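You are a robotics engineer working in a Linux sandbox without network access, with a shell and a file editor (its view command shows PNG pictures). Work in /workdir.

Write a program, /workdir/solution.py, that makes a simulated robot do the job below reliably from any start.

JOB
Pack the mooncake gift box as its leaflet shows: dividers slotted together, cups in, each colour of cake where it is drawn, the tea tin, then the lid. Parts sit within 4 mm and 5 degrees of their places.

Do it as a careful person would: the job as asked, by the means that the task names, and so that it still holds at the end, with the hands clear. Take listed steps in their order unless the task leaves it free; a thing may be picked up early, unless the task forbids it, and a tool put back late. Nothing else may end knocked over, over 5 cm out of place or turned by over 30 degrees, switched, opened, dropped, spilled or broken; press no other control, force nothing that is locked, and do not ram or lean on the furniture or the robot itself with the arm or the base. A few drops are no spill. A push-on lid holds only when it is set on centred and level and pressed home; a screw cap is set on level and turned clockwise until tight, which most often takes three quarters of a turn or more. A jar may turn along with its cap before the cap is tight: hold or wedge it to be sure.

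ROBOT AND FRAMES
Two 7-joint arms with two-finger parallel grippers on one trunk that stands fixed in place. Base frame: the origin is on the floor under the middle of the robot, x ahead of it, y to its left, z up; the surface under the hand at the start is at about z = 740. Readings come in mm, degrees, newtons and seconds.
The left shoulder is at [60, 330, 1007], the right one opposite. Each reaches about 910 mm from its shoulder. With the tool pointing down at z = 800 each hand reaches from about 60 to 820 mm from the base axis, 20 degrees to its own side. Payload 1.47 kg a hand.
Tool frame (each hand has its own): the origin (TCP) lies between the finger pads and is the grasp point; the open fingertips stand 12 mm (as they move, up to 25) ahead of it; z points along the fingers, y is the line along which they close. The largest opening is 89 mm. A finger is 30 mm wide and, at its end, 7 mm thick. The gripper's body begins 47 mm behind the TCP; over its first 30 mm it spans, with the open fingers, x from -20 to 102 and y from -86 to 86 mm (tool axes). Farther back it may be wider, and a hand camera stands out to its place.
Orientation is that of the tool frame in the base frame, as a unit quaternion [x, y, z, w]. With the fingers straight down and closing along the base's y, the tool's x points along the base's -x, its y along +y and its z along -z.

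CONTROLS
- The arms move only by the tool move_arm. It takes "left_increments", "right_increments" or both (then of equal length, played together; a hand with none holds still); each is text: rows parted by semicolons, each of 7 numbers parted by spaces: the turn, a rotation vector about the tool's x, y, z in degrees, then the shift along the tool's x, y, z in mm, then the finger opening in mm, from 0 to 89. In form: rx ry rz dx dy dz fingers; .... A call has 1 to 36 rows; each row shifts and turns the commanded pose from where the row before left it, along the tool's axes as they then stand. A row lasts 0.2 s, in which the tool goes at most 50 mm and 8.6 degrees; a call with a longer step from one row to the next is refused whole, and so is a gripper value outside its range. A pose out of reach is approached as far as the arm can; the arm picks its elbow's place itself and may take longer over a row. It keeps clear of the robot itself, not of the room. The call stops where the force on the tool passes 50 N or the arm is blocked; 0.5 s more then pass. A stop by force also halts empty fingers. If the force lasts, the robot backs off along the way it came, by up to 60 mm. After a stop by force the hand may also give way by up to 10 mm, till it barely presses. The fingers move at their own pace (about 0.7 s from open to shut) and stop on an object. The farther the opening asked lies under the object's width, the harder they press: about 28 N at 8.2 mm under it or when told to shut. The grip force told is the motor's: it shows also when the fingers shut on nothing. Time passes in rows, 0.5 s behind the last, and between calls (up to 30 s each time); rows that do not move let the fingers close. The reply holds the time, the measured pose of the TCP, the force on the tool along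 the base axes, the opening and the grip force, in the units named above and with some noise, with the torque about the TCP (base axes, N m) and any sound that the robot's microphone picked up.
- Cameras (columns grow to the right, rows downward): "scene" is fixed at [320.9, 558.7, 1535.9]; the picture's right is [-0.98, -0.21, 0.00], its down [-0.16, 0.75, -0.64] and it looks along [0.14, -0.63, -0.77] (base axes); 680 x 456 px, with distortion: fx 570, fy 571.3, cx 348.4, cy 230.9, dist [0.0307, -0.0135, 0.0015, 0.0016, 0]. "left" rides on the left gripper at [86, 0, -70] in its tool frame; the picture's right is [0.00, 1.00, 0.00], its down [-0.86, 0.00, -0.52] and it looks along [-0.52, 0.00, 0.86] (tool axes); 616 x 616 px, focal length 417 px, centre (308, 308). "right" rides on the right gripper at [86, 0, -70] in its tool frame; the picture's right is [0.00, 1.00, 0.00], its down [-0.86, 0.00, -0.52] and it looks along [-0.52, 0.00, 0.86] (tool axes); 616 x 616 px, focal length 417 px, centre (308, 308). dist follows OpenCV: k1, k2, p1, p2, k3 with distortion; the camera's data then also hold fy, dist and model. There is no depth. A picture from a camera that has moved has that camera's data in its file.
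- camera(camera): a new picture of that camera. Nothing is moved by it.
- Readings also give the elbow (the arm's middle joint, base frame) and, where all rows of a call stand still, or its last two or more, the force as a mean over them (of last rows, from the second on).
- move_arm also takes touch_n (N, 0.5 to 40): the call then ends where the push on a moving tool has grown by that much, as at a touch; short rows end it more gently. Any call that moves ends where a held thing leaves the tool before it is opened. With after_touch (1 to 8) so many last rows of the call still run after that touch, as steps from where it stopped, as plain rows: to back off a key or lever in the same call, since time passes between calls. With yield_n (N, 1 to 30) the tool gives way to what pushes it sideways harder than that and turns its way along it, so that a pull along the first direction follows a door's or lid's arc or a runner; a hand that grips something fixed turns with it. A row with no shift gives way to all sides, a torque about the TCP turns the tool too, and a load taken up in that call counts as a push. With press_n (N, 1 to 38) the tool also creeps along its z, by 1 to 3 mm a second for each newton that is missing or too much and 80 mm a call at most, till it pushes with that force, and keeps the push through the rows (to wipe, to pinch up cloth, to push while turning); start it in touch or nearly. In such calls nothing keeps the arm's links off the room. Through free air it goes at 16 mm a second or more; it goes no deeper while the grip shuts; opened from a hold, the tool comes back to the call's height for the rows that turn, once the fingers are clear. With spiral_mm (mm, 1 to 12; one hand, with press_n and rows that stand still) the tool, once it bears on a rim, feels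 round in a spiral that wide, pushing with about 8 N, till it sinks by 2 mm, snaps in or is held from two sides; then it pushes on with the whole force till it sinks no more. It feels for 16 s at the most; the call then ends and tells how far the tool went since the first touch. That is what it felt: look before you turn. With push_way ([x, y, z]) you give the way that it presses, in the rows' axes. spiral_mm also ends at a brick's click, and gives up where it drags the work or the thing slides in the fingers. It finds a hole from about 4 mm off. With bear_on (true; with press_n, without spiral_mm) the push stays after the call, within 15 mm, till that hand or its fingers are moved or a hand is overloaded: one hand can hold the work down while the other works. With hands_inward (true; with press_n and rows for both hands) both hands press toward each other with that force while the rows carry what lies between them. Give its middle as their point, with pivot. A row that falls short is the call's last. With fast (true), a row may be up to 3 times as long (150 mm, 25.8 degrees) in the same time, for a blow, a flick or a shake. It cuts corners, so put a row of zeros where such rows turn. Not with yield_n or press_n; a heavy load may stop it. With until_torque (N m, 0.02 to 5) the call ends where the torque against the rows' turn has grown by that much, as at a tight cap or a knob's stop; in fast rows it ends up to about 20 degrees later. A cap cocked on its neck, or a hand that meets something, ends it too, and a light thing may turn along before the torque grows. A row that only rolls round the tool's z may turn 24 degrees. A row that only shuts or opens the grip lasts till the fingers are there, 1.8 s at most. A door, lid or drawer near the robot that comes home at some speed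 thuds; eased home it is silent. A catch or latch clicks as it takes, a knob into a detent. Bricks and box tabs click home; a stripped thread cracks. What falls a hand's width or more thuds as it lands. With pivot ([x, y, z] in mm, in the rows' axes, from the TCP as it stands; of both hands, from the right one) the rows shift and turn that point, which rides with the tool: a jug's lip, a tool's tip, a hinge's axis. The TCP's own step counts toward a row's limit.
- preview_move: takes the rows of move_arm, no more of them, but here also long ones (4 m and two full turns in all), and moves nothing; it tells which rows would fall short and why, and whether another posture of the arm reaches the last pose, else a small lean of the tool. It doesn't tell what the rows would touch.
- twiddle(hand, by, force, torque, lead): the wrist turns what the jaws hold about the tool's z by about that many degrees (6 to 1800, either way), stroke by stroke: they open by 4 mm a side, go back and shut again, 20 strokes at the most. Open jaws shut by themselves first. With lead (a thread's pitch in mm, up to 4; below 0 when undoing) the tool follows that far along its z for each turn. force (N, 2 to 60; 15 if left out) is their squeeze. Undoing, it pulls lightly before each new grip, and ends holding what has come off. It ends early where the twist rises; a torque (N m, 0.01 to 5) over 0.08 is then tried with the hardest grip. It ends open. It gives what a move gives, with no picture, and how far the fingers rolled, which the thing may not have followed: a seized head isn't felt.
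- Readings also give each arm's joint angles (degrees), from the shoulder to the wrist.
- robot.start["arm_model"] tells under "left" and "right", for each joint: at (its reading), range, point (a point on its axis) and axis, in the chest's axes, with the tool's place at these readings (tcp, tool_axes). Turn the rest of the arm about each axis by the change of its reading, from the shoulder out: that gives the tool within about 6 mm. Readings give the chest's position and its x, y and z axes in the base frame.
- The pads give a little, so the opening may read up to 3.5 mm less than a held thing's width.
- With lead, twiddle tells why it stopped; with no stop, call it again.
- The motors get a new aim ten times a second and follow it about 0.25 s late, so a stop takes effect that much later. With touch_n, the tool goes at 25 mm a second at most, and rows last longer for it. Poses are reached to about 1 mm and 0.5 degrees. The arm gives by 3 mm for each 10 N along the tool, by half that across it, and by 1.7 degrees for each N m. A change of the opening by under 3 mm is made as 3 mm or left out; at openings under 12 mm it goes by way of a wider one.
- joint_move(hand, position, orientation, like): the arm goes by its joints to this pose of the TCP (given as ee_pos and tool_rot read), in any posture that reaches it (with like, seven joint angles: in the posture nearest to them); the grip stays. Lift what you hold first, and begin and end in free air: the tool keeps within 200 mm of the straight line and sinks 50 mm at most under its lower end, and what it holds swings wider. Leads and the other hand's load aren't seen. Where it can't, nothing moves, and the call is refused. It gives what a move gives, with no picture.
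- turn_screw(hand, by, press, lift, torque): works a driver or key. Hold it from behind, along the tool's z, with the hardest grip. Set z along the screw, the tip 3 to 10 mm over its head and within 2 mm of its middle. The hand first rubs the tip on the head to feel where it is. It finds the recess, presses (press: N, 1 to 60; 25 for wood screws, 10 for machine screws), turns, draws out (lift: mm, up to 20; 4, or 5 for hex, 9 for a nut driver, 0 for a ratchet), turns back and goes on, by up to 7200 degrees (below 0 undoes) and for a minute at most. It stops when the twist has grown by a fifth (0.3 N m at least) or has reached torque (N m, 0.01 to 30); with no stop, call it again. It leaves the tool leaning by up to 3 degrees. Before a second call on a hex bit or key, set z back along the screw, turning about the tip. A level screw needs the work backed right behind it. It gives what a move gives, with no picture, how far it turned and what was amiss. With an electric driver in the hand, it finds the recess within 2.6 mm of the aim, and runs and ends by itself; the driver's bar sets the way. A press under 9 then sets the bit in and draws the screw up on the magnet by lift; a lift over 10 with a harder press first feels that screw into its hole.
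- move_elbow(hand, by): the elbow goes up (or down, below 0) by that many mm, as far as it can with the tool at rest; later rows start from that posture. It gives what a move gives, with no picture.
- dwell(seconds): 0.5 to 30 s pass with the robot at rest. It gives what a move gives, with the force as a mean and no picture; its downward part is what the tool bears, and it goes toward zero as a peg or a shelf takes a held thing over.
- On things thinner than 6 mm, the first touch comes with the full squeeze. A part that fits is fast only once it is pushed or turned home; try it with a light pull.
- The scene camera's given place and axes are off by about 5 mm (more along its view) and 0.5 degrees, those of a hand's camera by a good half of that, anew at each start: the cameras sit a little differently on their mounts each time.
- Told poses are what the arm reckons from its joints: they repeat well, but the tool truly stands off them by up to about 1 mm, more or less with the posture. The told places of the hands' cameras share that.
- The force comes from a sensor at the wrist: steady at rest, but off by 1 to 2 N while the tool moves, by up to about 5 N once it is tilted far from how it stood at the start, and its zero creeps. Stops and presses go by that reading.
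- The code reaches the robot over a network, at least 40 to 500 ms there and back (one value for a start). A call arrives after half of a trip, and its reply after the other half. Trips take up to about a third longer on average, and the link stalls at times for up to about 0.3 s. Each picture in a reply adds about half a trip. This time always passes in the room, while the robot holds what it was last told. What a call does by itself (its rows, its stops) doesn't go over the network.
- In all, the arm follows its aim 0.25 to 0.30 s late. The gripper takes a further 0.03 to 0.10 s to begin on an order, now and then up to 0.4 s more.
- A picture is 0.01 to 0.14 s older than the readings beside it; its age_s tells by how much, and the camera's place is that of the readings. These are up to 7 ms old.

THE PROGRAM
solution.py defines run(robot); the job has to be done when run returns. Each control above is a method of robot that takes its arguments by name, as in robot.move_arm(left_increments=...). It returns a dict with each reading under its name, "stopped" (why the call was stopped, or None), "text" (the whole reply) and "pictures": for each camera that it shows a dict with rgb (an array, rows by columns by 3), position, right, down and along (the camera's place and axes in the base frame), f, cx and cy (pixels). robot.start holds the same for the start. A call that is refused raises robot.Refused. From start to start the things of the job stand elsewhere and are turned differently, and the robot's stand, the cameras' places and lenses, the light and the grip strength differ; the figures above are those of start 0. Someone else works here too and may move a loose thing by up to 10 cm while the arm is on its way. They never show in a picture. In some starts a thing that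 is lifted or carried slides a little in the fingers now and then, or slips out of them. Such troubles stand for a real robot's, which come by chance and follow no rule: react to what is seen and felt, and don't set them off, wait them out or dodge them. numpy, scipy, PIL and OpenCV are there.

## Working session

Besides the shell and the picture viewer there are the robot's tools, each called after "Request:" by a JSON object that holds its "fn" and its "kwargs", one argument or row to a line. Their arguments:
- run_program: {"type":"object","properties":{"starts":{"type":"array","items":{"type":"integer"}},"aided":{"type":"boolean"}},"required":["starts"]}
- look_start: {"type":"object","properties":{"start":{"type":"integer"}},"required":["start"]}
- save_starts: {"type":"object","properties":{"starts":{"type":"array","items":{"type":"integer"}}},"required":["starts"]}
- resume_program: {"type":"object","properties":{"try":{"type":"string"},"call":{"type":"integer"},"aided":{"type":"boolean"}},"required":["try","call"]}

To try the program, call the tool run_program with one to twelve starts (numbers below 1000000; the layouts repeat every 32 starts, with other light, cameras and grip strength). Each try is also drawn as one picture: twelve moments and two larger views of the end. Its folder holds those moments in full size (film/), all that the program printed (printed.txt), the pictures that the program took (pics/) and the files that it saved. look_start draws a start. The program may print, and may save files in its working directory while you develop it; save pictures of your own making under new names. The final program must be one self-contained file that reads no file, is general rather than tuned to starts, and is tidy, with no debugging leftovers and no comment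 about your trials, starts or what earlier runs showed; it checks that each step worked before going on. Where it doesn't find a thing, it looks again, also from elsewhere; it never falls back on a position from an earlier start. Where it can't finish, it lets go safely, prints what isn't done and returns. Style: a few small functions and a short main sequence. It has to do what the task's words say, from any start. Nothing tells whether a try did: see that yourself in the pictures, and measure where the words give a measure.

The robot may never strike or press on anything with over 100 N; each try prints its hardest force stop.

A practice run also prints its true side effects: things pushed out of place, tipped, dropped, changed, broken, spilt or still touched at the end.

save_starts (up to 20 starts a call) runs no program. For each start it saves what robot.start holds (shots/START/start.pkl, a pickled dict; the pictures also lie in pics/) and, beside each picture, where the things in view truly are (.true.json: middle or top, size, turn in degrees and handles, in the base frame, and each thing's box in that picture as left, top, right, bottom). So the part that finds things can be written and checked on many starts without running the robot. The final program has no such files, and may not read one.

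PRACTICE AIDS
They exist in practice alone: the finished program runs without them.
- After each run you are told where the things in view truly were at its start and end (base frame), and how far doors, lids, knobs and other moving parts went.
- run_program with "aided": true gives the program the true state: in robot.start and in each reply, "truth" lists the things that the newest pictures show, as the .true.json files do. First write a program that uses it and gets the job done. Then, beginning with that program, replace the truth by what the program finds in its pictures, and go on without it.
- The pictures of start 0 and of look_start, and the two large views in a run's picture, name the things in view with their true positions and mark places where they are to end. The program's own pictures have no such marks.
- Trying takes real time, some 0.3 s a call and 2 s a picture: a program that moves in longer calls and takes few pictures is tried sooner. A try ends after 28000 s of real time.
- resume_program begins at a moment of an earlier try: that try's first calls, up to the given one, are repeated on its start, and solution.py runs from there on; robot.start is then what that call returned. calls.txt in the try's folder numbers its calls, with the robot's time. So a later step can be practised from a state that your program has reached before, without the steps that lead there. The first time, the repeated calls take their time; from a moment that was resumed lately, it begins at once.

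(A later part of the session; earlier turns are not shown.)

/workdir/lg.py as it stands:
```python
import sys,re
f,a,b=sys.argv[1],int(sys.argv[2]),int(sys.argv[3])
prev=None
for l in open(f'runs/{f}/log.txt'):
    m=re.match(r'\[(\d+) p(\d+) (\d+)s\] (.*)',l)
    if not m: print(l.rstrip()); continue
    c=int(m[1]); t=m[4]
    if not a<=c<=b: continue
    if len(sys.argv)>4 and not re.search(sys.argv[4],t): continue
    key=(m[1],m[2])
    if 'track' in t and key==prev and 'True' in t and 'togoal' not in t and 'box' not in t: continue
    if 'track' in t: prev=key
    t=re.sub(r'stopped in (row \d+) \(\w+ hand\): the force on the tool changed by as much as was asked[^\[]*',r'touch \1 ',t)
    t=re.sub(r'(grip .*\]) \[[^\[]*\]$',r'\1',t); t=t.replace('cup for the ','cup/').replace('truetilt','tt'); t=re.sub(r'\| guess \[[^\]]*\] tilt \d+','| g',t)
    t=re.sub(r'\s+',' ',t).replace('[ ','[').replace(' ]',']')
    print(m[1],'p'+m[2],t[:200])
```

```bash
cd /workdir && python3 lg.py 011_start2 0 900 | cut -c1-190
```

```text
11 p6  search board [594.8 -102.9 746.] 0
11 p6  search box [539.3 -97.1 776.] 0
17 p9  calib 0.95 [1.3 -1.9 0.] [0.1 0.1 -0.] [537.5 -99.7 776.] tilt 0 ERR [-0.5 0.3 0.] tt 0 dyaw 0.1
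24 p12  calib 0.97 [-0.2 -2.2 0.8] [0.1 -0. -0.] [537.3 -101. 776.] tilt 0 ERR [-0.7 -1. 0.] tt 0 dyaw -0.2
24 p12  search lid [667.3 133.6 761.5] 0
24 p12  search long divider [541.9 148.6 770.] 0
24 p12  search short divider [496.9 149.3 770.] 0
24 p12  search short divider [451.8 149.7 770.] 0
24 p12  search cup/yellow cake [720.7 -54.8 761.] 0
24 p12  search cup/pink cake [683.1 -343.6 761.] 0
24 p12  search cup/green cake [659.3 -446.9 761.] 0
24 p12  search cup/white cake [688.5 -234.4 761.] 0
24 p12  search cup/purple cake [664.9 -152.9 761.] 0
24 p12  search yellow cake [562.9 -360.7 767.5] 0
24 p12  search pink cake [574.7 -249.4 767.5] 0
24 p12  search green cake [573.3 -432.8 767.5] 0
24 p12  search white cake NOT FOUND 
24 p12  search purple cake [409.3 -449.9 759.7] 24
24 p12  search tea tin [479.1 -345.2 772.5] 0
28 p14  track long divider True 0.92/0.95 [541.9 149.8 770.] tilt 0 ERR [-0.1 -0.2 0.] tt 0 dyaw -0.2
28 p14 PLAN long divider left lean 0 [-22.6 112.4 447.3] [-43.4 133.2 582.2] to [537.3 -101. 774.]
35 p14  grip 0: 2.9 17.2 [541.8 131.1 796.7] [-0.2, 0.1, 0.3]
38 p15  held long divider 0.80 moved [-0.8 0.2 0.] [-0. 0. -0.2] [537.1 -101.3 850.] tilt 0 ERR [-0.9 -0.3 -1.] tt 0 dyaw -0.6 | g ERR [-0.7 0.5 -1.] tt 0 dyaw -0.3
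38 p15  track box True 0.85/0.85 [536.8 -100.4 776.] tilt 0 ERR [-1.2 -0.4 0.] tt 0 dyaw -0.3
44 p15  grip 15: 14.7 0.0 [536.6 -120.4 801.] [-0.2, 0.2, 0.2]
49 p17  track long divider True 0.79/0.61 [536.4 -101.5 774.] tilt 0 ERR [-0.6 -0.5 0.] tt 0 dyaw -0.4 togoal [-1.1 0.4 0.]
49 p17 PACKED long divider
53 p19  track short divider True 0.96/0.97 [497. 149.9 770.] tilt 0 ERR [-0. -0.1 0.] tt 0 dyaw -0.2
53 p19 PLAN short divider left lean 0 [-25.2 115. 408.4] [-46. 45.7 575.1] to [536.6 -136.9 774.]
57 p19  grip 0: 2.9 17.2 [497.1 124.8 796.9] [0.3, -0.3, 0.5]
60 p20  held short divider 0.85 moved [0.1 0.2 0.] [-0. 0. -0.3] [536.7 -136.9 850.8] tilt 0 ERR [0.7 0.1 -0.2] tt 0 dyaw -0.5 | g ERR [0.6 -0.1 -0.2] tt 0 dyaw -0.2
60 p20  track box True 0.78/0.78 [537.6 -100.9 776.] tilt 0 ERR [0.6 -0.9 0.] tt 0 dyaw -0.1
64 p20  stop: touch row 11 [512.9, -137.4, 829.9] [0.1, -0.1, 0.1]
69 p20  stop: touch row 5 [513.8, -137.9, 844.7] [0.1, 0.2, 1.0]
73 p20  stop: touch row 5 [511.0, -138.3, 844.6] [0.0, -0.4, 0.3]
77 p20  stop: touch row 21 [512.2, -135.5, 801.3] [-0.3, 0.0, 1.0]
78 p20  grip 15: 14.7 0.1 [512.3 -135.5 801.3] [0.0, -0.2, 0.1]
83 p22  track short divider True 0.73/0.53 [537.7 -135.3 774.] tilt 0 ERR [0.7 -0.3 0.] tt 0 dyaw 0.0 togoal [0.1 2.1 0.]
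83 p22 PACKED short divider
87 p24  track short divider True 0.96/0.96 [451.8 150.1 770.] tilt 0 ERR [-0.2 0.1 0.] tt 0 dyaw -0.2
87 p24 PLAN short divider left lean 0 [-27.6 117.5 368.1] [-41.1 41. 526.1] to [537.7 -64.4 774.]
94 p24  grip 0: 2.9 17.7 [452. 125.3 797.] [0.0, -0.4, 0.1]
97 p25  held short divider 0.91 moved [0.3 0.2 0.] [-0. 0. -0.2] [538.5 -64. 850.8] tilt 0 ERR [0.5 0. -0.2] tt 0 dyaw -0.3 | g ERR [0.1 -0.1 -0.2] tt 0 dyaw -0.1
97 p25  track box True 0.67/0.67 [537.8 -98.9 776.] tilt 0 ERR [0.8 0.1 0.] tt 0 dyaw -0.0
103 p25  grip 15: 14.7 0.0 [512.6 -63. 800.5] [0.3, -0.2, 0.2]
108 p27  track short divider True 0.72/0.49 [538.4 -63.1 774.] tilt 0 ERR [1.4 -0.1 0.] tt 0 dyaw 0.3 togoal [0.5 -0.8 0.]
108 p27 PACKED short divider
113 p29  track cup/yellow cake True 0.86/0.87 [721.6 -54.9 761.] tilt 0 ERR [-0.4 0.1 0.] tt 0 dyaw -0.0
113 p29 PLAN cup/yellow cake right lean 7 [22.8 175.2 608.2] [18.1 161.8 432.] to [575. -171.9 765.]
119 p29  grip 34: 34.3 0.1 [718.4 -56.5 781.8] [0.0, 0.2, 0.6]
122 p30  held cup/yellow cake 0.70 moved [3.6 0.1 0.8] [-0.2 2.5 0.1] [570.9 -172.3 841.3] tilt 3 ERR [-1.1 -0.3 1.3] tt 1 dyaw 0.9 | g ERR [2.5 -0.2 0.5] tt 1 dyaw 0.9
122 p30  track box True 0.85/0.85 [537.2 -99.7 776.] tilt 0 ERR [0.2 -0.7 0.] tt 0 dyaw 0.2
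127 p30  stop: touch row 21 [575.7, -172.4, 786.6] [-0.1, 0.3, 0.7]
128 p30  grip 22: 22.4 0.0 [576.2 -173. 786.4] [-0.2, 0.1, 0.8]
133 p32  track cup/yellow cake True 0.62/0.55 [573.4 -173.5 765.] tilt 0 ERR [0.4 -0.5 0.] tt 0 dyaw 0.2 togoal [-1.3 -0.9 0.]
133 p32 PACKED cup/yellow cake
137 p34  track cup/pink cake True 0.83/0.81 [681.8 -344.1 761.] tilt 0 ERR [-0.2 -0.1 0.] tt 0 dyaw 0.1
137 p34 PLAN cup/pink cake right lean 0 [-1.3 154.4 546.4] [24.1 156.1 488.3] to [574.4 -99.6 765.]
141 p34  grip 34: 33.7 0.1 [681.9 -344.2 782.4] [0.4, 0.3, 0.2]
144 p35  held cup/pink cake 0.70 moved [1.2 1. 0.2] [-0.5 0.4 -0.2] [573.1 -100.7 843.6] tilt 1 ERR [-0.9 -0.7 -0.4] tt 0 dyaw 0.2 | g ERR [0.4 0.3 -0.5] tt 0 dyaw 0.5
144 p35  track box True 0.81/0.81 [536.9 -99.7 776.] tilt 0 ERR [-0.1 -0.7 0.] tt 0 dyaw 0.3
147 p35  grip 22: 22.0 0.1 [575. -98.2 786.5] [0.0, -0.1, 0.3]
152 p37  track cup/pink cake True 0.69/0.66 [574.1 -99.2 765.] tilt 0 ERR [0.1 -0.2 0.] tt 0 dyaw -0.1 togoal [-0. 0.2 0.]
152 p37 PACKED cup/pink cake
156 p39  track cup/green cake True 0.85/0.80 [657.8 -446.7 761.] tilt 0 ERR [-0.2 0.3 0.] tt 0 dyaw -0.1
156 p39 PLAN cup/green cake right lean 0 [-11.1 151. 533.6] [30.6 149.8 521.3] to [573.7 -26.5 765.]
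163 p39  grip 34: 34.1 0.0 [658.8 -446.9 781.5] [-0.1, -0.1, -0.3]
166 p40  held cup/green cake 0.70 moved [0.8 0.9 1.6] [-0.6 0.8 -0.3] [572.6 -27.8 845.] tilt 1 ERR [-0.4 -0.8 -0.] tt 1 dyaw -0.7 | g ERR [0.4 0.1 -1.6] tt 1 dyaw -0.4
166 p40  track box True 0.79/0.79 [537.2 -99.4 776.] tilt 0 ERR [0.2 -0.4 0.] tt 0 dyaw 0.4
170 p40  grip 22: 22.0 0.0 [573.7 -25.1 785.3] [-0.5, -0.1, 2.7]
175 p42  track cup/green cake True 0.58/0.56 [573.2 -25.8 765.] tilt 0 ERR [0.2 0.2 0.] tt 0 dyaw -0.1 togoal [-0.8 0.4 0.]
175 p42 PACKED cup/green cake
179 p44  track cup/white cake True 0.83/0.82 [687.7 -234.9 761.] tilt 0 ERR [-0.3 0.1 0.] tt 0 dyaw 0.1
179 p44 PLAN cup/white cake right lean 0 [8.6 171.5 559.3] [19.6 160.7 392.5] to [500.4 -172.6 765.]
183 p44  grip 34: 33.7 0.0 [688.2 -235.1 782.1] [-0.2, 0.3, -0.2]
186 p45  held cup/white cake 0.59 moved [2.6 0.5 0.6] [-0.1 0.1 -0.3] [497.5 -173.3 842.] tilt 0 ERR [-2.5 -0.3 0.] tt 0 dyaw -0.2 | g ERR [0.1 0.2 -0.5] tt 0 dyaw 0.1
186 p45  track box True 0.75/0.75 [536.5 -100. 776.] tilt 0 ERR [-0.5 -1. 0.] tt 0 dyaw 0.1
192 p45  grip 22: 21.6 0.1 [501.3 -172.7 785.6] [0.0, 0.2, 0.3]
197 p47  track cup/white cake True 0.67/0.59 [501.4 -173.6 765.] tilt 0 ERR [0.4 -0.6 0.] tt 0 dyaw 0.4 togoal [2. -0.5 0.]
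197 p47 PACKED cup/white cake
201 p49  track cup/purple cake True 0.84/0.87 [666.1 -153.2 761.] tilt 0 ERR [0.1 -0.2 0.] tt 0 dyaw 0.2
201 p49 PLAN cup/purple cake right lean 0 [16.2 175.9 555.8] [34.6 145.5 458.1] to [499.1 -27.1 765.]
208 p49  grip 34: 33.2 0.0 [665.8 -153.1 782.5] [0.0, 0.1, 0.3]
211 p50  held cup/purple cake 0.59 moved [2.8 0. -0.5] [-0.1 1.3 -0.1] [496.6 -27. 841.7] tilt 2 ERR [-2.4 1. -1.3] tt 0 dyaw 0.1 | g ERR [0.4 1. -0.7] tt 0 dyaw 0.2
211 p50  track box True 0.74/0.74 [537.4 -99.4 776.] tilt 0 ERR [0.4 -0.4 0.] tt 0 dyaw 0.3
214 p50  grip 22: 21.6 0.1 [502.2 -26.9 786.5] [0.2, -0.2, 0.4]
219 p52  track cup/purple cake True 0.61/0.53 [501.4 -27.3 765.] tilt 0 ERR [0.4 -0.3 0.] tt 0 dyaw -0.4 togoal [1.6 -0.7 0.]
219 p52 PACKED cup/purple cake
223 p54  track yellow cake True 0.86/0.87 [561.7 -361.2 767.5] tilt 0 ERR [-0.3 -0.2 0.5] tt 0
223 p54 PLAN yellow cake right lean 0 [-3.6 161.1 427.9] [17. 118.3 464.3] to [575.1 -172.2 774.]
230 p54  grip 41: 43.1 4.9 [562.2 -360.6 792.8] [0.4, -0.1, 0.6]
233 p55  held yellow cake 0.70 moved [1.4 0.3 -0.8] [0.2 -1.1 -0.] [574.5 -172.1 851.2] tilt 1 ERR [-1.5 0.9 -0.8] tt 1 | g ERR [-0.3 0.1 0.] tt 1
233 p55  track box True 0.90/0.90 [537. -99.2 776.] tilt 0 ERR [-0. -0.2 0.] tt 0 dyaw 0.3
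235 p55  stop: touch row 20 [576.4, -173.0, 801.1] [0.1, 0.4, 0.8]
236 p55  grip 50: 49.5 0.1 [576.4 -173. 801.1] [-0.1, 0.6, 0.0]
241 p57  track yellow cake True 0.73/0.79 [575. -173.6 776.] tilt 11 ERR [-1. 0.4 1.] tt 0 togoal [0.4 -1.6 2.5]
245 p59  track yellow cake True 0.77/0.67 [576.4 -174.6 776.3] tilt 3 ERR [0.4 -0.6 1.3] tt 0 togoal [1.8 -2.6 2.8]
245 p59 PLAN yellow cake right lean 0 [16.3 163.9 449.5] [17. 118.2 463.9] to [574.6 -172. 774.]
247 p59  stop: touch row 14 [574.7, -175.4, 821.9] [-0.6, 0.2, 1.4]
248 p59 TROUBLE the hand met something on its way to the yellow cake
259 p63  track box True 0.80/0.76 [537.5 -99.4 776.] tilt 0
259 p63  track yellow cake True 0.67/0.61 [576.3 -172.3 773.5] tilt 0 ERR [0.3 1.7 -1.5] tt 0 togoal [1.4 -0.1 0.]
259 p63  search white cake NOT FOUND 
259 p63 PACKED yellow cake
263 p65  track pink cake True 0.82/0.85 [573.4 -249.2 767.5] tilt 0 ERR [-0.6 0.8 0.5] tt 0
263 p65 PLAN pink cake right lean 0 [8.9 81.1 444.9] [24.1 21. 489.5] to [574.7 -99.3 774.]
269 p65  grip 41: 43.1 4.4 [573.3 -249.3 793.7] [-1.0, 0.1, 2.3]
272 p66  held pink cake 0.71 moved [0.9 0.3 -1.6] [0.2 -1. -0.] [574.7 -98.2 849.8] tilt 1 ERR [0.7 1.8 -0.2] tt 0 | g ERR [0.3 0.9 1.3] tt 0
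272 p66  track box True 0.77/0.77 [537. -99.2 776.] tilt 0 ERR [0. -0.2 0.] tt 0 dyaw 0.5
278 p66  grip 50: 49.5 0.1 [573.4 -99.9 800.4] [0.0, -0.1, -0.5]
283 p68  track pink cake True 0.64/0.70 [572.7 -100.1 777.1] tilt 1 ERR [-0.3 0.9 2.1] tt 0 togoal [-1.6 -1.2 3.6]
287 p70  track pink cake True 0.63/0.57 [573. -99.8 776.6] tilt 1 ERR [-0. 1.2 1.6] tt 0 togoal [-1.3 -0.9 3.1]
287 p70 PLAN pink cake right lean 0 [24.3 21.1 481.9] [24.2 21.3 489.3] to [574.3 -98.9 774.]
294 p70  grip 41: 43.1 4.8 [572.4 -100.2 802.] [0.0, 0.1, 0.2]
297 p71  held pink cake 0.72 moved [1.6 0.4 -1.8] [0.3 -0.6 -0.] [575.5 -97. 849.6] tilt 0 ERR [0.5 2. -0.4] tt 1 | g ERR [-0.3 0.6 1.3] tt 1
297 p71  track box True 0.76/0.76 [537.3 -98.9 776.] tilt 0 ERR [0.3 0.1 0.] tt 0 dyaw 0.5
302 p71  stop: touch row 19 [574.7, -99.9, 802.0] [-0.2, 0.1, 0.6]
303 p71  grip 50: 49.5 0.0 [573.8 -100.3 802.] [-0.1, 0.3, -0.3]
308 p73  track pink cake True 0.64/0.69 [575.1 -98.2 776.1] tilt 16 ERR [0.1 2.8 1.1] tt 0 togoal [0.5 0.4 2.6]
312 p75  track pink cake True 0.68/0.64 [573.6 -99.3 775.4] tilt 9 ERR [-1.4 1.7 0.4] tt 0 togoal [-1. -0.7 1.9]
316 p77  track pink cake True 0.55/0.49 [574.8 -98.2 773.5] tilt 0 ERR [-0.2 2.8 -1.5] tt 0 togoal [0.2 0.4 0.]
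316 p77 PLAN pink cake right lean 0 [24.2 23.2 490.1] [24.2 21.3 489.7] to [574.6 -98.6 774.]
323 p77  grip 41: 43.1 4.8 [575.3 -97.9 799.] [-0.4, 0.5, 2.7]
326 p78  held pink cake 0.51 moved [-1. 0.3 1.6] [0.2 0.9 -0.] [573.9 -99. 852.8] tilt 1 ERR [0.9 1. -0.2] tt 0 | g ERR [1.8 1.6 -1.9] tt 0
326 p78  track box True 0.76/0.76 [536.8 -98.7 776.] tilt 0 ERR [-0.2 0.3 0.] tt 0 dyaw 0.4
331 p78  stop: touch row 20 [575.2, -97.9, 799.1] [-0.2, 0.2, 1.1]
332 p78  grip 50: 49.5 0.1 [575.2 -97.8 799.1] [-0.2, 0.4, 0.5]
337 p80  track pink cake True 0.64/0.70 [574.1 -98.6 776.5] tilt 2 ERR [0.1 0.4 1.5] tt 0 togoal [0.1 -0.1 3.]
337 p80 PACKED pink cake
341 p82  track green cake True 0.82/0.85 [571.9 -432. 767.5] tilt 0 ERR [-0.1 1. 0.5] tt 0
341 p82 PLAN green cake right lean 0 [-11.3 56.3 447.1] [30.7 104.8 522.4] to [573.5 -25.4 774.]
348 p82  grip 41: 42.9 5.5 [572.8 -431.5 792.8] [-0.5, 0.2, 0.4]
351 p83  held green cake 0.68 moved [-0.1 0.3 -0.5] [0.2 0.2 -0.] [574.2 -25.7 852.1] tilt 0 ERR [-0.8 1.3 0.1] tt 0 | g ERR [-0.7 1.6 0.6] tt 0
351 p83  track box True 0.71/0.71 [536.9 -99.4 776.] tilt 0 ERR [-0.1 -0.4 0.] tt 0 dyaw 0.3
356 p83  stop: touch row 20 [574.0, -25.5, 800.9] [-0.5, -0.1, 1.0]
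357 p83  grip 50: 49.5 0.1 [574.1 -25.5 800.9] [-0.4, 0.4, 0.1]
362 p85  track green cake True 0.74/0.66 [573.7 -26. 776.7] tilt 16 ERR [-1.3 1. 1.7] tt 0 togoal [-0.1 0.2 3.2]
366 p87  track green cake True 0.81/0.79 [575. -27. 776.1] tilt 3 ERR [0. 0. 1.1] tt 0 togoal [1.2 -0.7 2.6]
370 p89  track green cake True 0.81/0.77 [575.3 -27. 776.7] tilt 2 ERR [0.3 -0. 1.7] tt 0 togoal [1.5 -0.8 3.2]
370 p89 PLAN green cake right lean 0 [29.6 195.9 517.7] [30.6 194.7 522.2] to [573.8 -26.2 774.]
377 p89  grip 41: 43.1 5.1 [575.2 -27.5 801.7] [-0.1, 0.2, 0.5]
380 p90  held green cake 0.71 moved [1.1 0.2 -1.8] [0.1 -0.6 0.] [574.1 -27.7 849.7] tilt 0 ERR [-0.9 -0.7 0.7] tt 1 | g ERR [-0.3 0.2 2.5] tt 1
380 p90  track box True 0.98/0.98 [537.4 -99.9 776.] tilt 0 ERR [0.4 -0.9 0.] tt 0 dyaw 0.2
383 p90  stop: touch row 19 [575.5, -25.6, 802.7] [0.1, 0.3, 0.6]
384 p90  grip 50: 50.4 0.1 [575.5 -25.6 802.7] [-0.1, 0.3, 0.3]
389 p92  track green cake True 0.66/0.70 [575.5 -26.7 773.5] tilt 0 ERR [-0.5 -0.7 -1.5] tt 0 togoal [1.2 0.1 0.]
389 p92 PACKED green cake
400 p96  track box True 0.82/0.83 [537.6 -99.1 776.] tilt 0
400 p96  search white cake [762.3 -354.3 770.6] 2
404 p98  track white cake True 0.46/0.42 [761.7 -353.8 767.5] tilt 0 ERR [-0.3 1.2 0.5] tt 0
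404 p98 PLAN white cake right lean 7 [-4. 49. 604.8] [21.3 204.1 424.9] to [500.9 -172.4 774.]
411 p98  grip 41: 42.9 3.0 [759.5 -355.5 793.6] [-0.1, 0.0, 0.9]
414 p99  held white cake 0.55 moved [0.4 0.2 -0.9] [0.1 1.2 0.] [502.1 -172.3 851.7] tilt 1 ERR [0.1 -0.3 0.7] tt 0 | g ERR [0.2 0.2 1.6] tt 0
414 p99  track box True 0.75/0.75 [537.6 -99.6 776.] tilt 0 ERR [0.6 -0.6 0.] tt 0 dyaw 0.4
419 p99  stop: touch row 19 [503.6, -169.8, 800.8] [-0.4, 0.5, 0.8]
420 p99  grip 50: 50.4 0.0 [503.6 -169.8 800.9] [-0.3, 0.5, 0.2]
425 p101  track white cake True 0.70/0.71 [501.8 -172.6 776.5] tilt 2 ERR [0.8 -0.6 1.5] tt 0 togoal [0.9 0.3 3.]
429 p103  track white cake True 0.74/0.70 [502.1 -172.4 776.9] tilt 2 ERR [1.1 -0.4 1.9] tt 0 togoal [1.2 0.4 3.4]
429 p103 PLAN white cake right lean 0 [18.8 206.6 388.2] [19.6 205.9 393.9] to [500.9 -172.9 774.]
431 p103  stop: touch row 14 [501.1, -174.7, 821.4] [-0.4, 0.3, 0.1]
432 p103 TROUBLE the hand met something on its way to the white cake
443 p107  track box True 0.82/0.79 [537.6 -99.9 776.] tilt 0
443 p107  track white cake True 0.70/0.85 [500.8 -171.2 773.5] tilt 0 ERR [-0.2 1.8 -1.5] tt 0 togoal [0.1 1.8 0.]
443 p107 PACKED white cake
447 p109  track purple cake True 0.88/0.88 [408.5 -449.9 762.3] tilt 25 ERR [-0.5 0.1 -0.7] tt 23
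447 p109 PLAN purple cake right lean 7 [-30.2 143.9 212.7] [31.1 104.1 466.9] to [500.1 -27.1 774.]
452 p109  grip 41: 42.9 4.5 [399.1 -452. 785.7] [-0.6, 0.4, 0.7]
455 p110  held purple cake 0.69 moved [-0. 0.3 0.8] [0.2 -0.3 -0.] [499.8 -27.7 851.8] tilt 0 ERR [-1.2 0.3 0.8] tt 3 | g ERR [-1. 0.6 0.] tt 3
455 p110  track box True 0.68/0.68 [537.1 -99.5 776.] tilt 0 ERR [0.1 0.5 0.] tt 0 dyaw 0.1
460 p110  stop: touch row 19 [501.8, -28.0, 800.2] [-0.1, 0.3, 0.2]
461 p110  grip 50: 49.5 0.2 [501.8 -27.9 800.3] [-0.1, 0.6, 0.5]
466 p112  track purple cake True 0.76/0.82 [500.2 -26.9 776.7] tilt 2 ERR [-0.8 0.1 1.7] tt 0 togoal [0.5 -0.4 3.2]
470 p114  track purple cake True 0.78/0.73 [500.3 -26.8 776.6] tilt 2 ERR [-0.7 0.2 1.6] tt 0 togoal [0.5 -0.3 3.1]
470 p114 PLAN purple cake right lean 0 [35.2 99.8 453.] [34.6 100.5 459.8] to [499.7 -26.5 774.]
477 p114  grip 41: 42.9 3.8 [498.8 -26.8 802.4] [-0.6, 0.5, 0.0]
480 p115  held purple cake 0.59 moved [0.4 0.3 -0.8] [0.1 1.2 0.] [499.3 -27. 850.4] tilt 1 ERR [-0.7 1. 0.4] tt 2 | g ERR [-0.3 0.9 1.2] tt 2
480 p115  track box True 0.68/0.68 [536.7 -99.4 776.] tilt 0 ERR [-0.3 0.6 0.] tt 0 dyaw 0.1
485 p115  stop: touch row 20 [501.1, -27.1, 801.5] [-0.4, 0.5, 1.2]
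486 p115  grip 50: 49.5 0.2 [500.9 -27.2 801.3] [-0.3, 0.6, 0.1]
491 p117  track purple cake True 0.76/0.84 [500.9 -27.9 776.6] tilt 1 ERR [-0.1 0.1 1.6] tt 0 togoal [1.6 -1.4 3.1]
495 p119  track purple cake True 0.75/0.67 [501. -27.9 776.6] tilt 1 ERR [0. 0.1 1.6] tt 0 togoal [1.7 -1.5 3.1]
495 p119 PLAN purple cake right lean 0 [34.8 100.3 455.8] [34.6 100.5 459.6] to [499.4 -26.4 774.]
502 p119  grip 41: 42.9 3.9 [501.1 -28.7 802.3] [0.0, 0.7, 1.1]
505 p120  held purple cake 0.66 moved [1.7 0.3 -1.5] [0.2 0.6 0.] [498.3 -24.8 849.5] tilt 1 ERR [-0.7 1.2 0.5] tt 1 | g ERR [0.7 0.2 2.] tt 1
505 p120  track box True 0.69/0.69 [536.8 -99.6 776.] tilt 0 ERR [-0.2 0.4 0.] tt 0 dyaw 0.1
510 p120  stop: touch row 20 [502.6, -28.2, 802.3] [-0.2, 0.3, 0.3]
511 p120  grip 50: 49.5 0.1 [502.6 -28.2 802.3] [-0.1, 0.4, 0.0]
516 p122  track purple cake True 0.71/0.75 [500.5 -27.5 776.1] tilt 9 ERR [-1.5 0.5 1.1] tt 0 togoal [1.1 -0.8 2.6]
520 p124  track purple cake True 0.73/0.65 [500.6 -26.9 776.2] tilt 7 ERR [-1.4 1.1 1.2] tt 0 togoal [1.2 -0.2 2.7]
520 p124 PLAN purple cake right lean 0 [31.2 58.7 458.8] [34.6 100.5 459.5] to [499.4 -26.7 774.]
522 p124  stop: touch row 15 [502.9, -30.8, 812.7] [-0.2, 0.8, 1.0]
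523 p124 TROUBLE the hand met something on its way to the purple cake
534 p128  track box True 0.78/0.82 [536.9 -99.6 776.] tilt 0
534 p128  track purple cake True 0.85/0.82 [501. -28.4 777.6] tilt 5 ERR [-0. -0.4 2.6] tt 0 togoal [2.5 -1.3 4.1]
538 p130  track purple cake True 0.72/0.73 [500.5 -28. 776.6] tilt 4 ERR [-0.5 0. 1.6] tt 0 togoal [2. -0.8 3.1]
542 p132  track purple cake True 0.76/0.70 [500.7 -28.1 776.8] tilt 2 ERR [-0.3 -0.1 1.8] tt 0 togoal [2.2 -0.9 3.3]
542 p132 PLAN purple cake right lean 0 [35.2 99.6 456.] [34.6 101.3 458.4] to [498.4 -27.2 774.]
547 p132  grip 41: 42.9 4.0 [500.4 -27.6 802.1] [0.0, 0.7, 1.0]
550 p133  held purple cake 0.76 moved [1.4 0.4 -1.6] [0.2 -0.5 0.] [497.6 -26.9 849.5] tilt 0 ERR [-1.4 1.1 -0.5] tt 1 | g ERR [-0.1 0.4 1.1] tt 1
550 p133  track box True 0.69/0.69 [536.4 -99.4 776.] tilt 0 ERR [-0.6 0.6 0.] tt 0 dyaw 0.3
555 p133  stop: touch row 19 [499.2, -26.1, 802.4] [-0.2, 0.6, 0.8]
556 p133  grip 50: 49.5 0.0 [499.3 -26.1 802.4] [0.0, 0.9, 0.2]
561 p135  track purple cake True 0.77/0.83 [499.2 -26.8 776.8] tilt 1 ERR [0.2 0.2 1.8] tt 0 togoal [0.4 -0.2 3.3]
561 p135 PACKED purple cake
565 p137  track tea tin True 0.90/0.88 [478.3 -345.1 772.5] tilt 0 ERR [0.3 -0.1 0.5] tt 0
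565 p137 PLAN tea tin right lean 0 [-2.1 137.1 345.9] [27.7 130.1 423.5] to [499.2 -99.6 780.]
569 p137  grip 50: 53.2 19.3 [478.1 -345.2 807.9] [0.4, -0.2, 0.3]
572 p138  held tea tin 0.77 moved [0.2 0.5 0.5] [0.3 1.6 -0.] [498.6 -99.3 858.5] tilt 1 ERR [-0.4 -0.3 0.5] tt 0 | g ERR [0.1 0.1 -0.] tt 0
572 p138  track box True 0.81/0.81 [536.8 -99.9 776.] tilt 0 ERR [-0.2 0.1 0.] tt 0 dyaw 0.5
577 p138  stop: touch row 19 [500.6, -99.9, 814.9] [0.0, 0.2, 1.2]
578 p138  grip 59: 58.7 0.2 [500.6 -99.9 814.9] [0.1, 0.4, 0.6]
583 p140  track tea tin True 0.68/0.77 [499.3 -99.9 776.5] tilt 0 ERR [0.3 0.1 0.5] tt 0 togoal [-0.3 0.3 0.]
583 p140 PACKED tea tin
589 p142  track lid True 0.82/0.73 [667.5 133.5 761.5] tilt 0 ERR [0.5 -1.5 0.] tt 0 dyaw -0.0
589 p142 PLAN lid left lean 0 [-17.9 287.9 564.3] [-42.1 312.5 571.2] to [536.8 -99.9 793.5]
593 p142  grip 0: 24.0 19.7 [667.2 133.6 803.7] [0.0, -0.5, 0.2]
596 p143  held lid 0.58 moved [-0.1 -0.4 0.4] [-0.4 0. 0.5] [536.5 -100.4 871.5] tilt 0 ERR [-0.5 -1.3 -0.] tt 0 dyaw -0.1 | g ERR [-0.4 -1. -0.4] tt 0 dyaw -0.5
599 p143  stop: touch row 9 [536.7, -100.2, 836.3] [0.2, -1.0, 0.2]
600 p143  grip 40: 40.5 0.2 [537.1 -99.7 836.2] [0.2, -0.6, 0.6]
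605 p145  track lid True 0.91/0.97 [537. -99.9 793.5] tilt 0 ERR [-0. -1.9 0.] tt 0 dyaw 0.4 togoal [0.2 0. 0.]
605 p145 PACKED lid
606 p145 END cpu 28.680888111999998
```

```bash
cd /workdir && python3 lg.py 011_start0 60 900 'PLAN|TROUBLE|stop|held|togoal|PACKED|GAVE' | cut -c1-170
```

```text
63 p20  held short divider 0.91 moved [-0.3 -0.1 0.] [0. 0. 0.1] [488.6 -117.5 851.7] tilt 0 ERR [-1.4 -0.5 0.7] tt 0 dyaw -0.2 | g ERR [-1.1 -0.4 0.6] tt 0 dyaw -0.3
65 p20  stop: touch row 4 [463.6, -115.6, 845.3] [-0.3, 0.1, 0.6]
68 p20  stop: touch row 4 [465.0, -115.3, 844.9] [-0.4, 0.0, -0.3]
71 p20  stop: touch row 21 [461.1, -116.0, 801.3] [0.0, -0.3, 0.7]
77 p22  track short divider True 0.71/0.56 [487. -116.1 774.] tilt 0 ERR [0. -0.1 0.] tt 0 dyaw 0.4 togoal [-1.2 -0.4 0.]
77 p22 PACKED short divider
81 p24 PLAN short divider left lean 0 [-28.6 119.1 314.6] [-42.8 43. 474.8] to [487.9 -42.6 774.]
89 p25  held short divider 0.87 moved [-0.2 -0.1 0.] [0. 0. 0.1] [487.9 -42.1 850.8] tilt 0 ERR [-1.1 -1.1 -0.2] tt 0 dyaw -0.4 | g ERR [-0.9 -1. -0.2] tt 0 dyaw -0.5
100 p27  track short divider True 0.75/0.61 [488.1 -44.2 774.] tilt 0 ERR [-0.9 -0.2 0.] tt 0 dyaw 0.2 togoal [0.5 -0.3 0.]
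100 p27 PACKED short divider
105 p29 PLAN cup/yellow cake right lean 0 [11. 115.8 531.9] [20.8 159.4 422.3] to [525.1 -153.3 765.]
114 p30  held cup/yellow cake 0.81 moved [0.7 0.2 1.3] [0.4 0.2 -0.] [524.5 -154.5 843.8] tilt 0 ERR [1.5 -0.5 0.8] tt 0 dyaw 0.2 | g ERR [2.2 -0.3 -0.5] tt 0 dyaw 0.2
119 p30  stop: touch row 21 [527.4, -152.4, 786.0] [-0.2, -0.4, 0.1]
125 p32  track cup/yellow cake True 0.56/0.59 [522.1 -153.3 765.2] tilt 19 ERR [-3.9 -0.3 0.2] tt 0 dyaw 1.7 togoal [-4.6 -0.5 0.2]
129 p34  track cup/yellow cake True 0.40/0.29 [522.4 -153.8 765.] tilt 0 ERR [-3.6 -0.8 0.] tt 0 dyaw -0.4 togoal [-4.3 -1. 0.]
133 p36  track cup/yellow cake True 0.52/0.51 [520.4 -157.3 756.6] tilt 33 ERR [-5.6 -4.3 -8.4] tt 0 dyaw -0.3 togoal [-6.3 -4.5 -8.4]
133 p36 PLAN cup/yellow cake right lean 22 [17.9 161.5 464.6] [25.9 154.1 334.7] to [526.7 -152.8 765.]
135 p36  stop: touch row 17 [533.0, -157.9, 792.5] [-0.3, 0.2, 0.6]
136 p36 TROUBLE the hand met something on its way to the cup/yellow cake
147 p40  track cup/yellow cake True 0.75/0.77 [527.1 -154.1 765.] tilt 0 ERR [2.1 -1.1 0.] tt 0 dyaw -1.1 togoal [0. -0.4 0.]
147 p40 PACKED cup/yellow cake
151 p42 PLAN cup/pink cake right lean 7 [19.1 160.5 552.3] [29.8 150. 425.5] to [527.4 -80.7 765.]
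153 p42  stop: touch row 17 [683.6, -125.2, 783.8] [0.0, -0.3, 0.7]
154 p42 TROUBLE the hand met something on its way to the cup/pink cake
169 p48 PLAN cup/pink cake right lean 7 [19.1 160.3 552.2] [29.8 150.5 425.5] to [527.7 -81.1 765.]
177 p48 TROUBLE the right arm fell short
179 p48  stop: touch row 32 [683.4, -124.5, 784.6] [0.1, -0.5, 0.2]
196 p54 PLAN cup/pink cake right lean 7 [19.1 159.9 552.3] [29.9 149.9 425.5] to [527.3 -80.5 765.]
206 p55  held cup/pink cake 0.61 moved [0.3 0.2 -0.1] [0.1 1.6 0.1] [525.3 -81.1 838.9] tilt 1 ERR [2.3 -0.1 1.9] tt 0 dyaw 0.5 | g ERR [2.6 0.2 2.] tt 0 dyaw 0.4
216 p57  track cup/pink cake True 0.57/0.46 [525.4 -81.8 765.] tilt 0 ERR [1.4 -0.8 0.] tt 0 dyaw -0.1 togoal [-1.4 -1.2 0.]
216 p57 PACKED cup/pink cake
220 p59 PLAN cup/green cake right lean 0 [27.3 154.7 599.2] [34.6 145.3 492.] to [526.9 -7.6 765.]
227 p60  held cup/green cake 0.81 moved [0. 0.7 0.8] [-0.4 0.8 -0.3] [527. -9.2 843.3] tilt 1 ERR [1. -0.2 0.3] tt 0 dyaw -0.3 | g ERR [1. 0.5 -0.4] tt 0 dyaw 0.0
237 p62  track cup/green cake True 0.52/0.43 [525.9 -7.2 765.] tilt 0 ERR [0.9 -0.2 0.] tt 0 dyaw -0.7 togoal [-0.6 -0.4 0.]
237 p62 PACKED cup/green cake
241 p64 PLAN cup/white cake right lean 0 [-5.9 166.2 256.] [24.3 155.7 355.1] to [452. -152.8 765.]
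251 p65  held cup/white cake 0.74 moved [1.1 0.8 0.5] [-0.2 1. -0.6] [451.8 -153.4 842.8] tilt 1 ERR [0.8 -0.4 0.8] tt 0 dyaw -0.6 | g ERR [1.9 0.4 0.3] tt 0 dyaw 0.0
262 p67  track cup/white cake True 0.45/0.46 [448.3 -153.5 765.] tilt 0 ERR [-2.7 -0.5 0.] tt 0 dyaw 0.0 togoal [-4. -0.1 0.]
266 p69  track cup/white cake True 0.49/0.64 [448.7 -153.1 762.3] tilt 3 ERR [-2.3 -0.1 -2.7] tt 0 dyaw -0.5 togoal [-3.6 0.4 -2.7]
266 p69 PLAN cup/white cake right lean 0 [25.4 155.1 338.3] [24.2 155.7 355.1] to [452.3 -153.5 765.]
268 p69  stop: touch row 17 [446.9, -152.6, 786.6] [0.3, -0.8, 0.3]
269 p69 TROUBLE the hand met something on its way to the cup/white cake
280 p73  track cup/white cake True 0.75/0.56 [452. -154. 765.] tilt 0 ERR [0. -1. 0.] tt 0 dyaw -0.8 togoal [-0.7 -0.5 0.]
280 p73 PACKED cup/white cake
284 p75 PLAN cup/purple cake right lean 0 [-10.9 100.3 463.1] [39.3 140.5 433.2] to [453.1 -7.5 765.]
291 p76  held cup/purple cake 0.57 moved [0.9 0.2 0.8] [-0.2 2.7 -0.] [451.3 -7.9 842.8] tilt 3 ERR [-0.7 0.1 -0.2] tt 0 dyaw -0.2 | g ERR [0.1 0.3 -0.9] tt 0 dyaw -0.2
296 p76  stop: touch row 21 [453.6, -7.5, 785.9] [-0.4, -0.5, 0.0]
302 p78  track cup/purple cake True 0.52/0.37 [453.3 -8. 765.] tilt 0 ERR [1.3 -0. 0.] tt 0 dyaw -0.1 togoal [1.5 -1. 0.]
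302 p78 PACKED cup/purple cake
306 p80 PLAN yellow cake right lean 0 [-0.4 180.4 425.8] [20.8 114.4 424.9] to [526.7 -152.8 774.]
316 p81  held yellow cake 0.69 moved [1.1 0.2 -0.9] [0.1 -1.4 -0.] [525.7 -152.5 850.] tilt 1 ERR [0.7 0.5 -0.] tt 0 | g ERR [1.5 -0.1 0.8] tt 0
321 p81  stop: touch row 15 [527.0, -144.9, 816.9] [0.3, -0.3, -0.3]
321 p81 TROUBLE the yellow cake does not go down
323 p81  stop: touch row 31 [561.1, -333.8, 793.2] [-0.1, -0.1, -0.1]
340 p87 PLAN yellow cake right lean 0 [-0.5 90.5 425.2] [20.6 24.5 425.6] to [527.9 -154. 774.]
348 p88  held yellow cake 0.83 moved [0.4 -0.1 -0.9] [-0. -1.1 0.] [528.2 -153.8 849.8] tilt 1 ERR [1.2 0.2 -0.2] tt 0 | g ERR [0.8 -0. 0.6] tt 0
350 p88  stop: touch row 15 [526.2, -145.3, 816.6] [-0.6, -0.4, 0.2]
350 p88 TROUBLE the yellow cake does not go down
369 p94 PLAN yellow cake right lean 0 [-0.7 90.7 423.5] [20.7 114.1 425.] to [527. -153.5 774.]
379 p95  held yellow cake 0.65 moved [0.3 0.1 -0.1] [0.1 -1. -0.] [526.5 -153.6 850.7] tilt 1 ERR [0.5 0.4 -0.3] tt 0 | g ERR [0.8 0.3 -0.2] tt 0
384 p95  stop: touch row 15 [527.9, -144.1, 816.4] [-0.1, 0.0, 0.4]
384 p95 TROUBLE the yellow cake does not go down
403 p101 PLAN yellow cake right lean 0 [-0.7 90.7 422.8] [20.7 114.3 425.4] to [527.5 -153.6 774.]
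412 p102  held yellow cake 0.63 moved [0.4 0.2 -0.9] [0.1 -0.7 -0.] [527.3 -153.3 850.2] tilt 1 ERR [0.3 0.7 0.2] tt 0 | g ERR [0.7 0.6 1.] tt 0
415 p102  stop: touch row 15 [527.6, -145.4, 816.6] [0.6, -0.4, 0.1]
415 p102 TROUBLE the yellow cake does not go down
434 p108 PLAN yellow cake right lean 0 [-0.7 90.7 422.9] [20.6 24.6 425.6] to [527.9 -154. 774.]
441 p109  held yellow cake 0.84 moved [0.8 -0. -0.9] [-0. -1.4 -0.] [529.3 -153.2 850.1] tilt 2 ERR [1.3 0.8 -0.9] tt 0 | g ERR [0.8 0.3 0.] tt 0
446 p109  stop: touch row 15 [526.5, -145.4, 816.7] [0.2, -0.1, 0.2]
446 p109 TROUBLE the yellow cake does not go down
465 p115 PLAN yellow cake right lean 0 [-0.7 90.7 423.5] [20.6 114.2 425.] to [527.1 -153.8 774.]
475 p116  held yellow cake 0.65 moved [0.5 0. -1.5] [0. -1. 0.] [527.1 -153.5 849.8] tilt 1 ERR [0.1 0.5 -0.2] tt 0 | g ERR [0.5 0.2 1.3] tt 0
477 p116  stop: touch row 14 [527.4, -145.4, 816.8] [0.3, 0.1, -0.4]
477 p116 TROUBLE the yellow cake does not go down
496 p122 PLAN yellow cake right lean 0 [-0.6 90.6 424.4] [20.6 114.4 425.3] to [527.6 -154.1 774.]
506 p123  held yellow cake 0.66 moved [0.1 0.1 0.1] [0.1 -0.9 -0.] [527.6 -154. 852.2] tilt 1 ERR [0.6 0. 0.2] tt 1 | g ERR [0.7 0.1 0.1] tt 1
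511 p123  stop: touch row 15 [527.0, -145.3, 816.8] [0.2, -0.4, -0.1]
511 p123 TROUBLE the yellow cake does not go down
530 p129 PLAN yellow cake right lean 0 [-0.8 90.8 424.1] [20.6 24.6 425.6] to [527.9 -153.9 774.]
538 p130  held yellow cake 0.83 moved [0.4 -0.1 0.3] [-0.1 -1. -0.] [528.1 -153. 851.1] tilt 1 ERR [1.1 1. 0.1] tt 0 | g ERR [0.7 0.8 -0.3] tt 0
543 p130  stop: touch row 15 [525.9, -144.6, 816.3] [0.1, 0.2, -0.2]
543 p130 TROUBLE the yellow cake does not go down
547 p130 GAVE UP yellow cake
```

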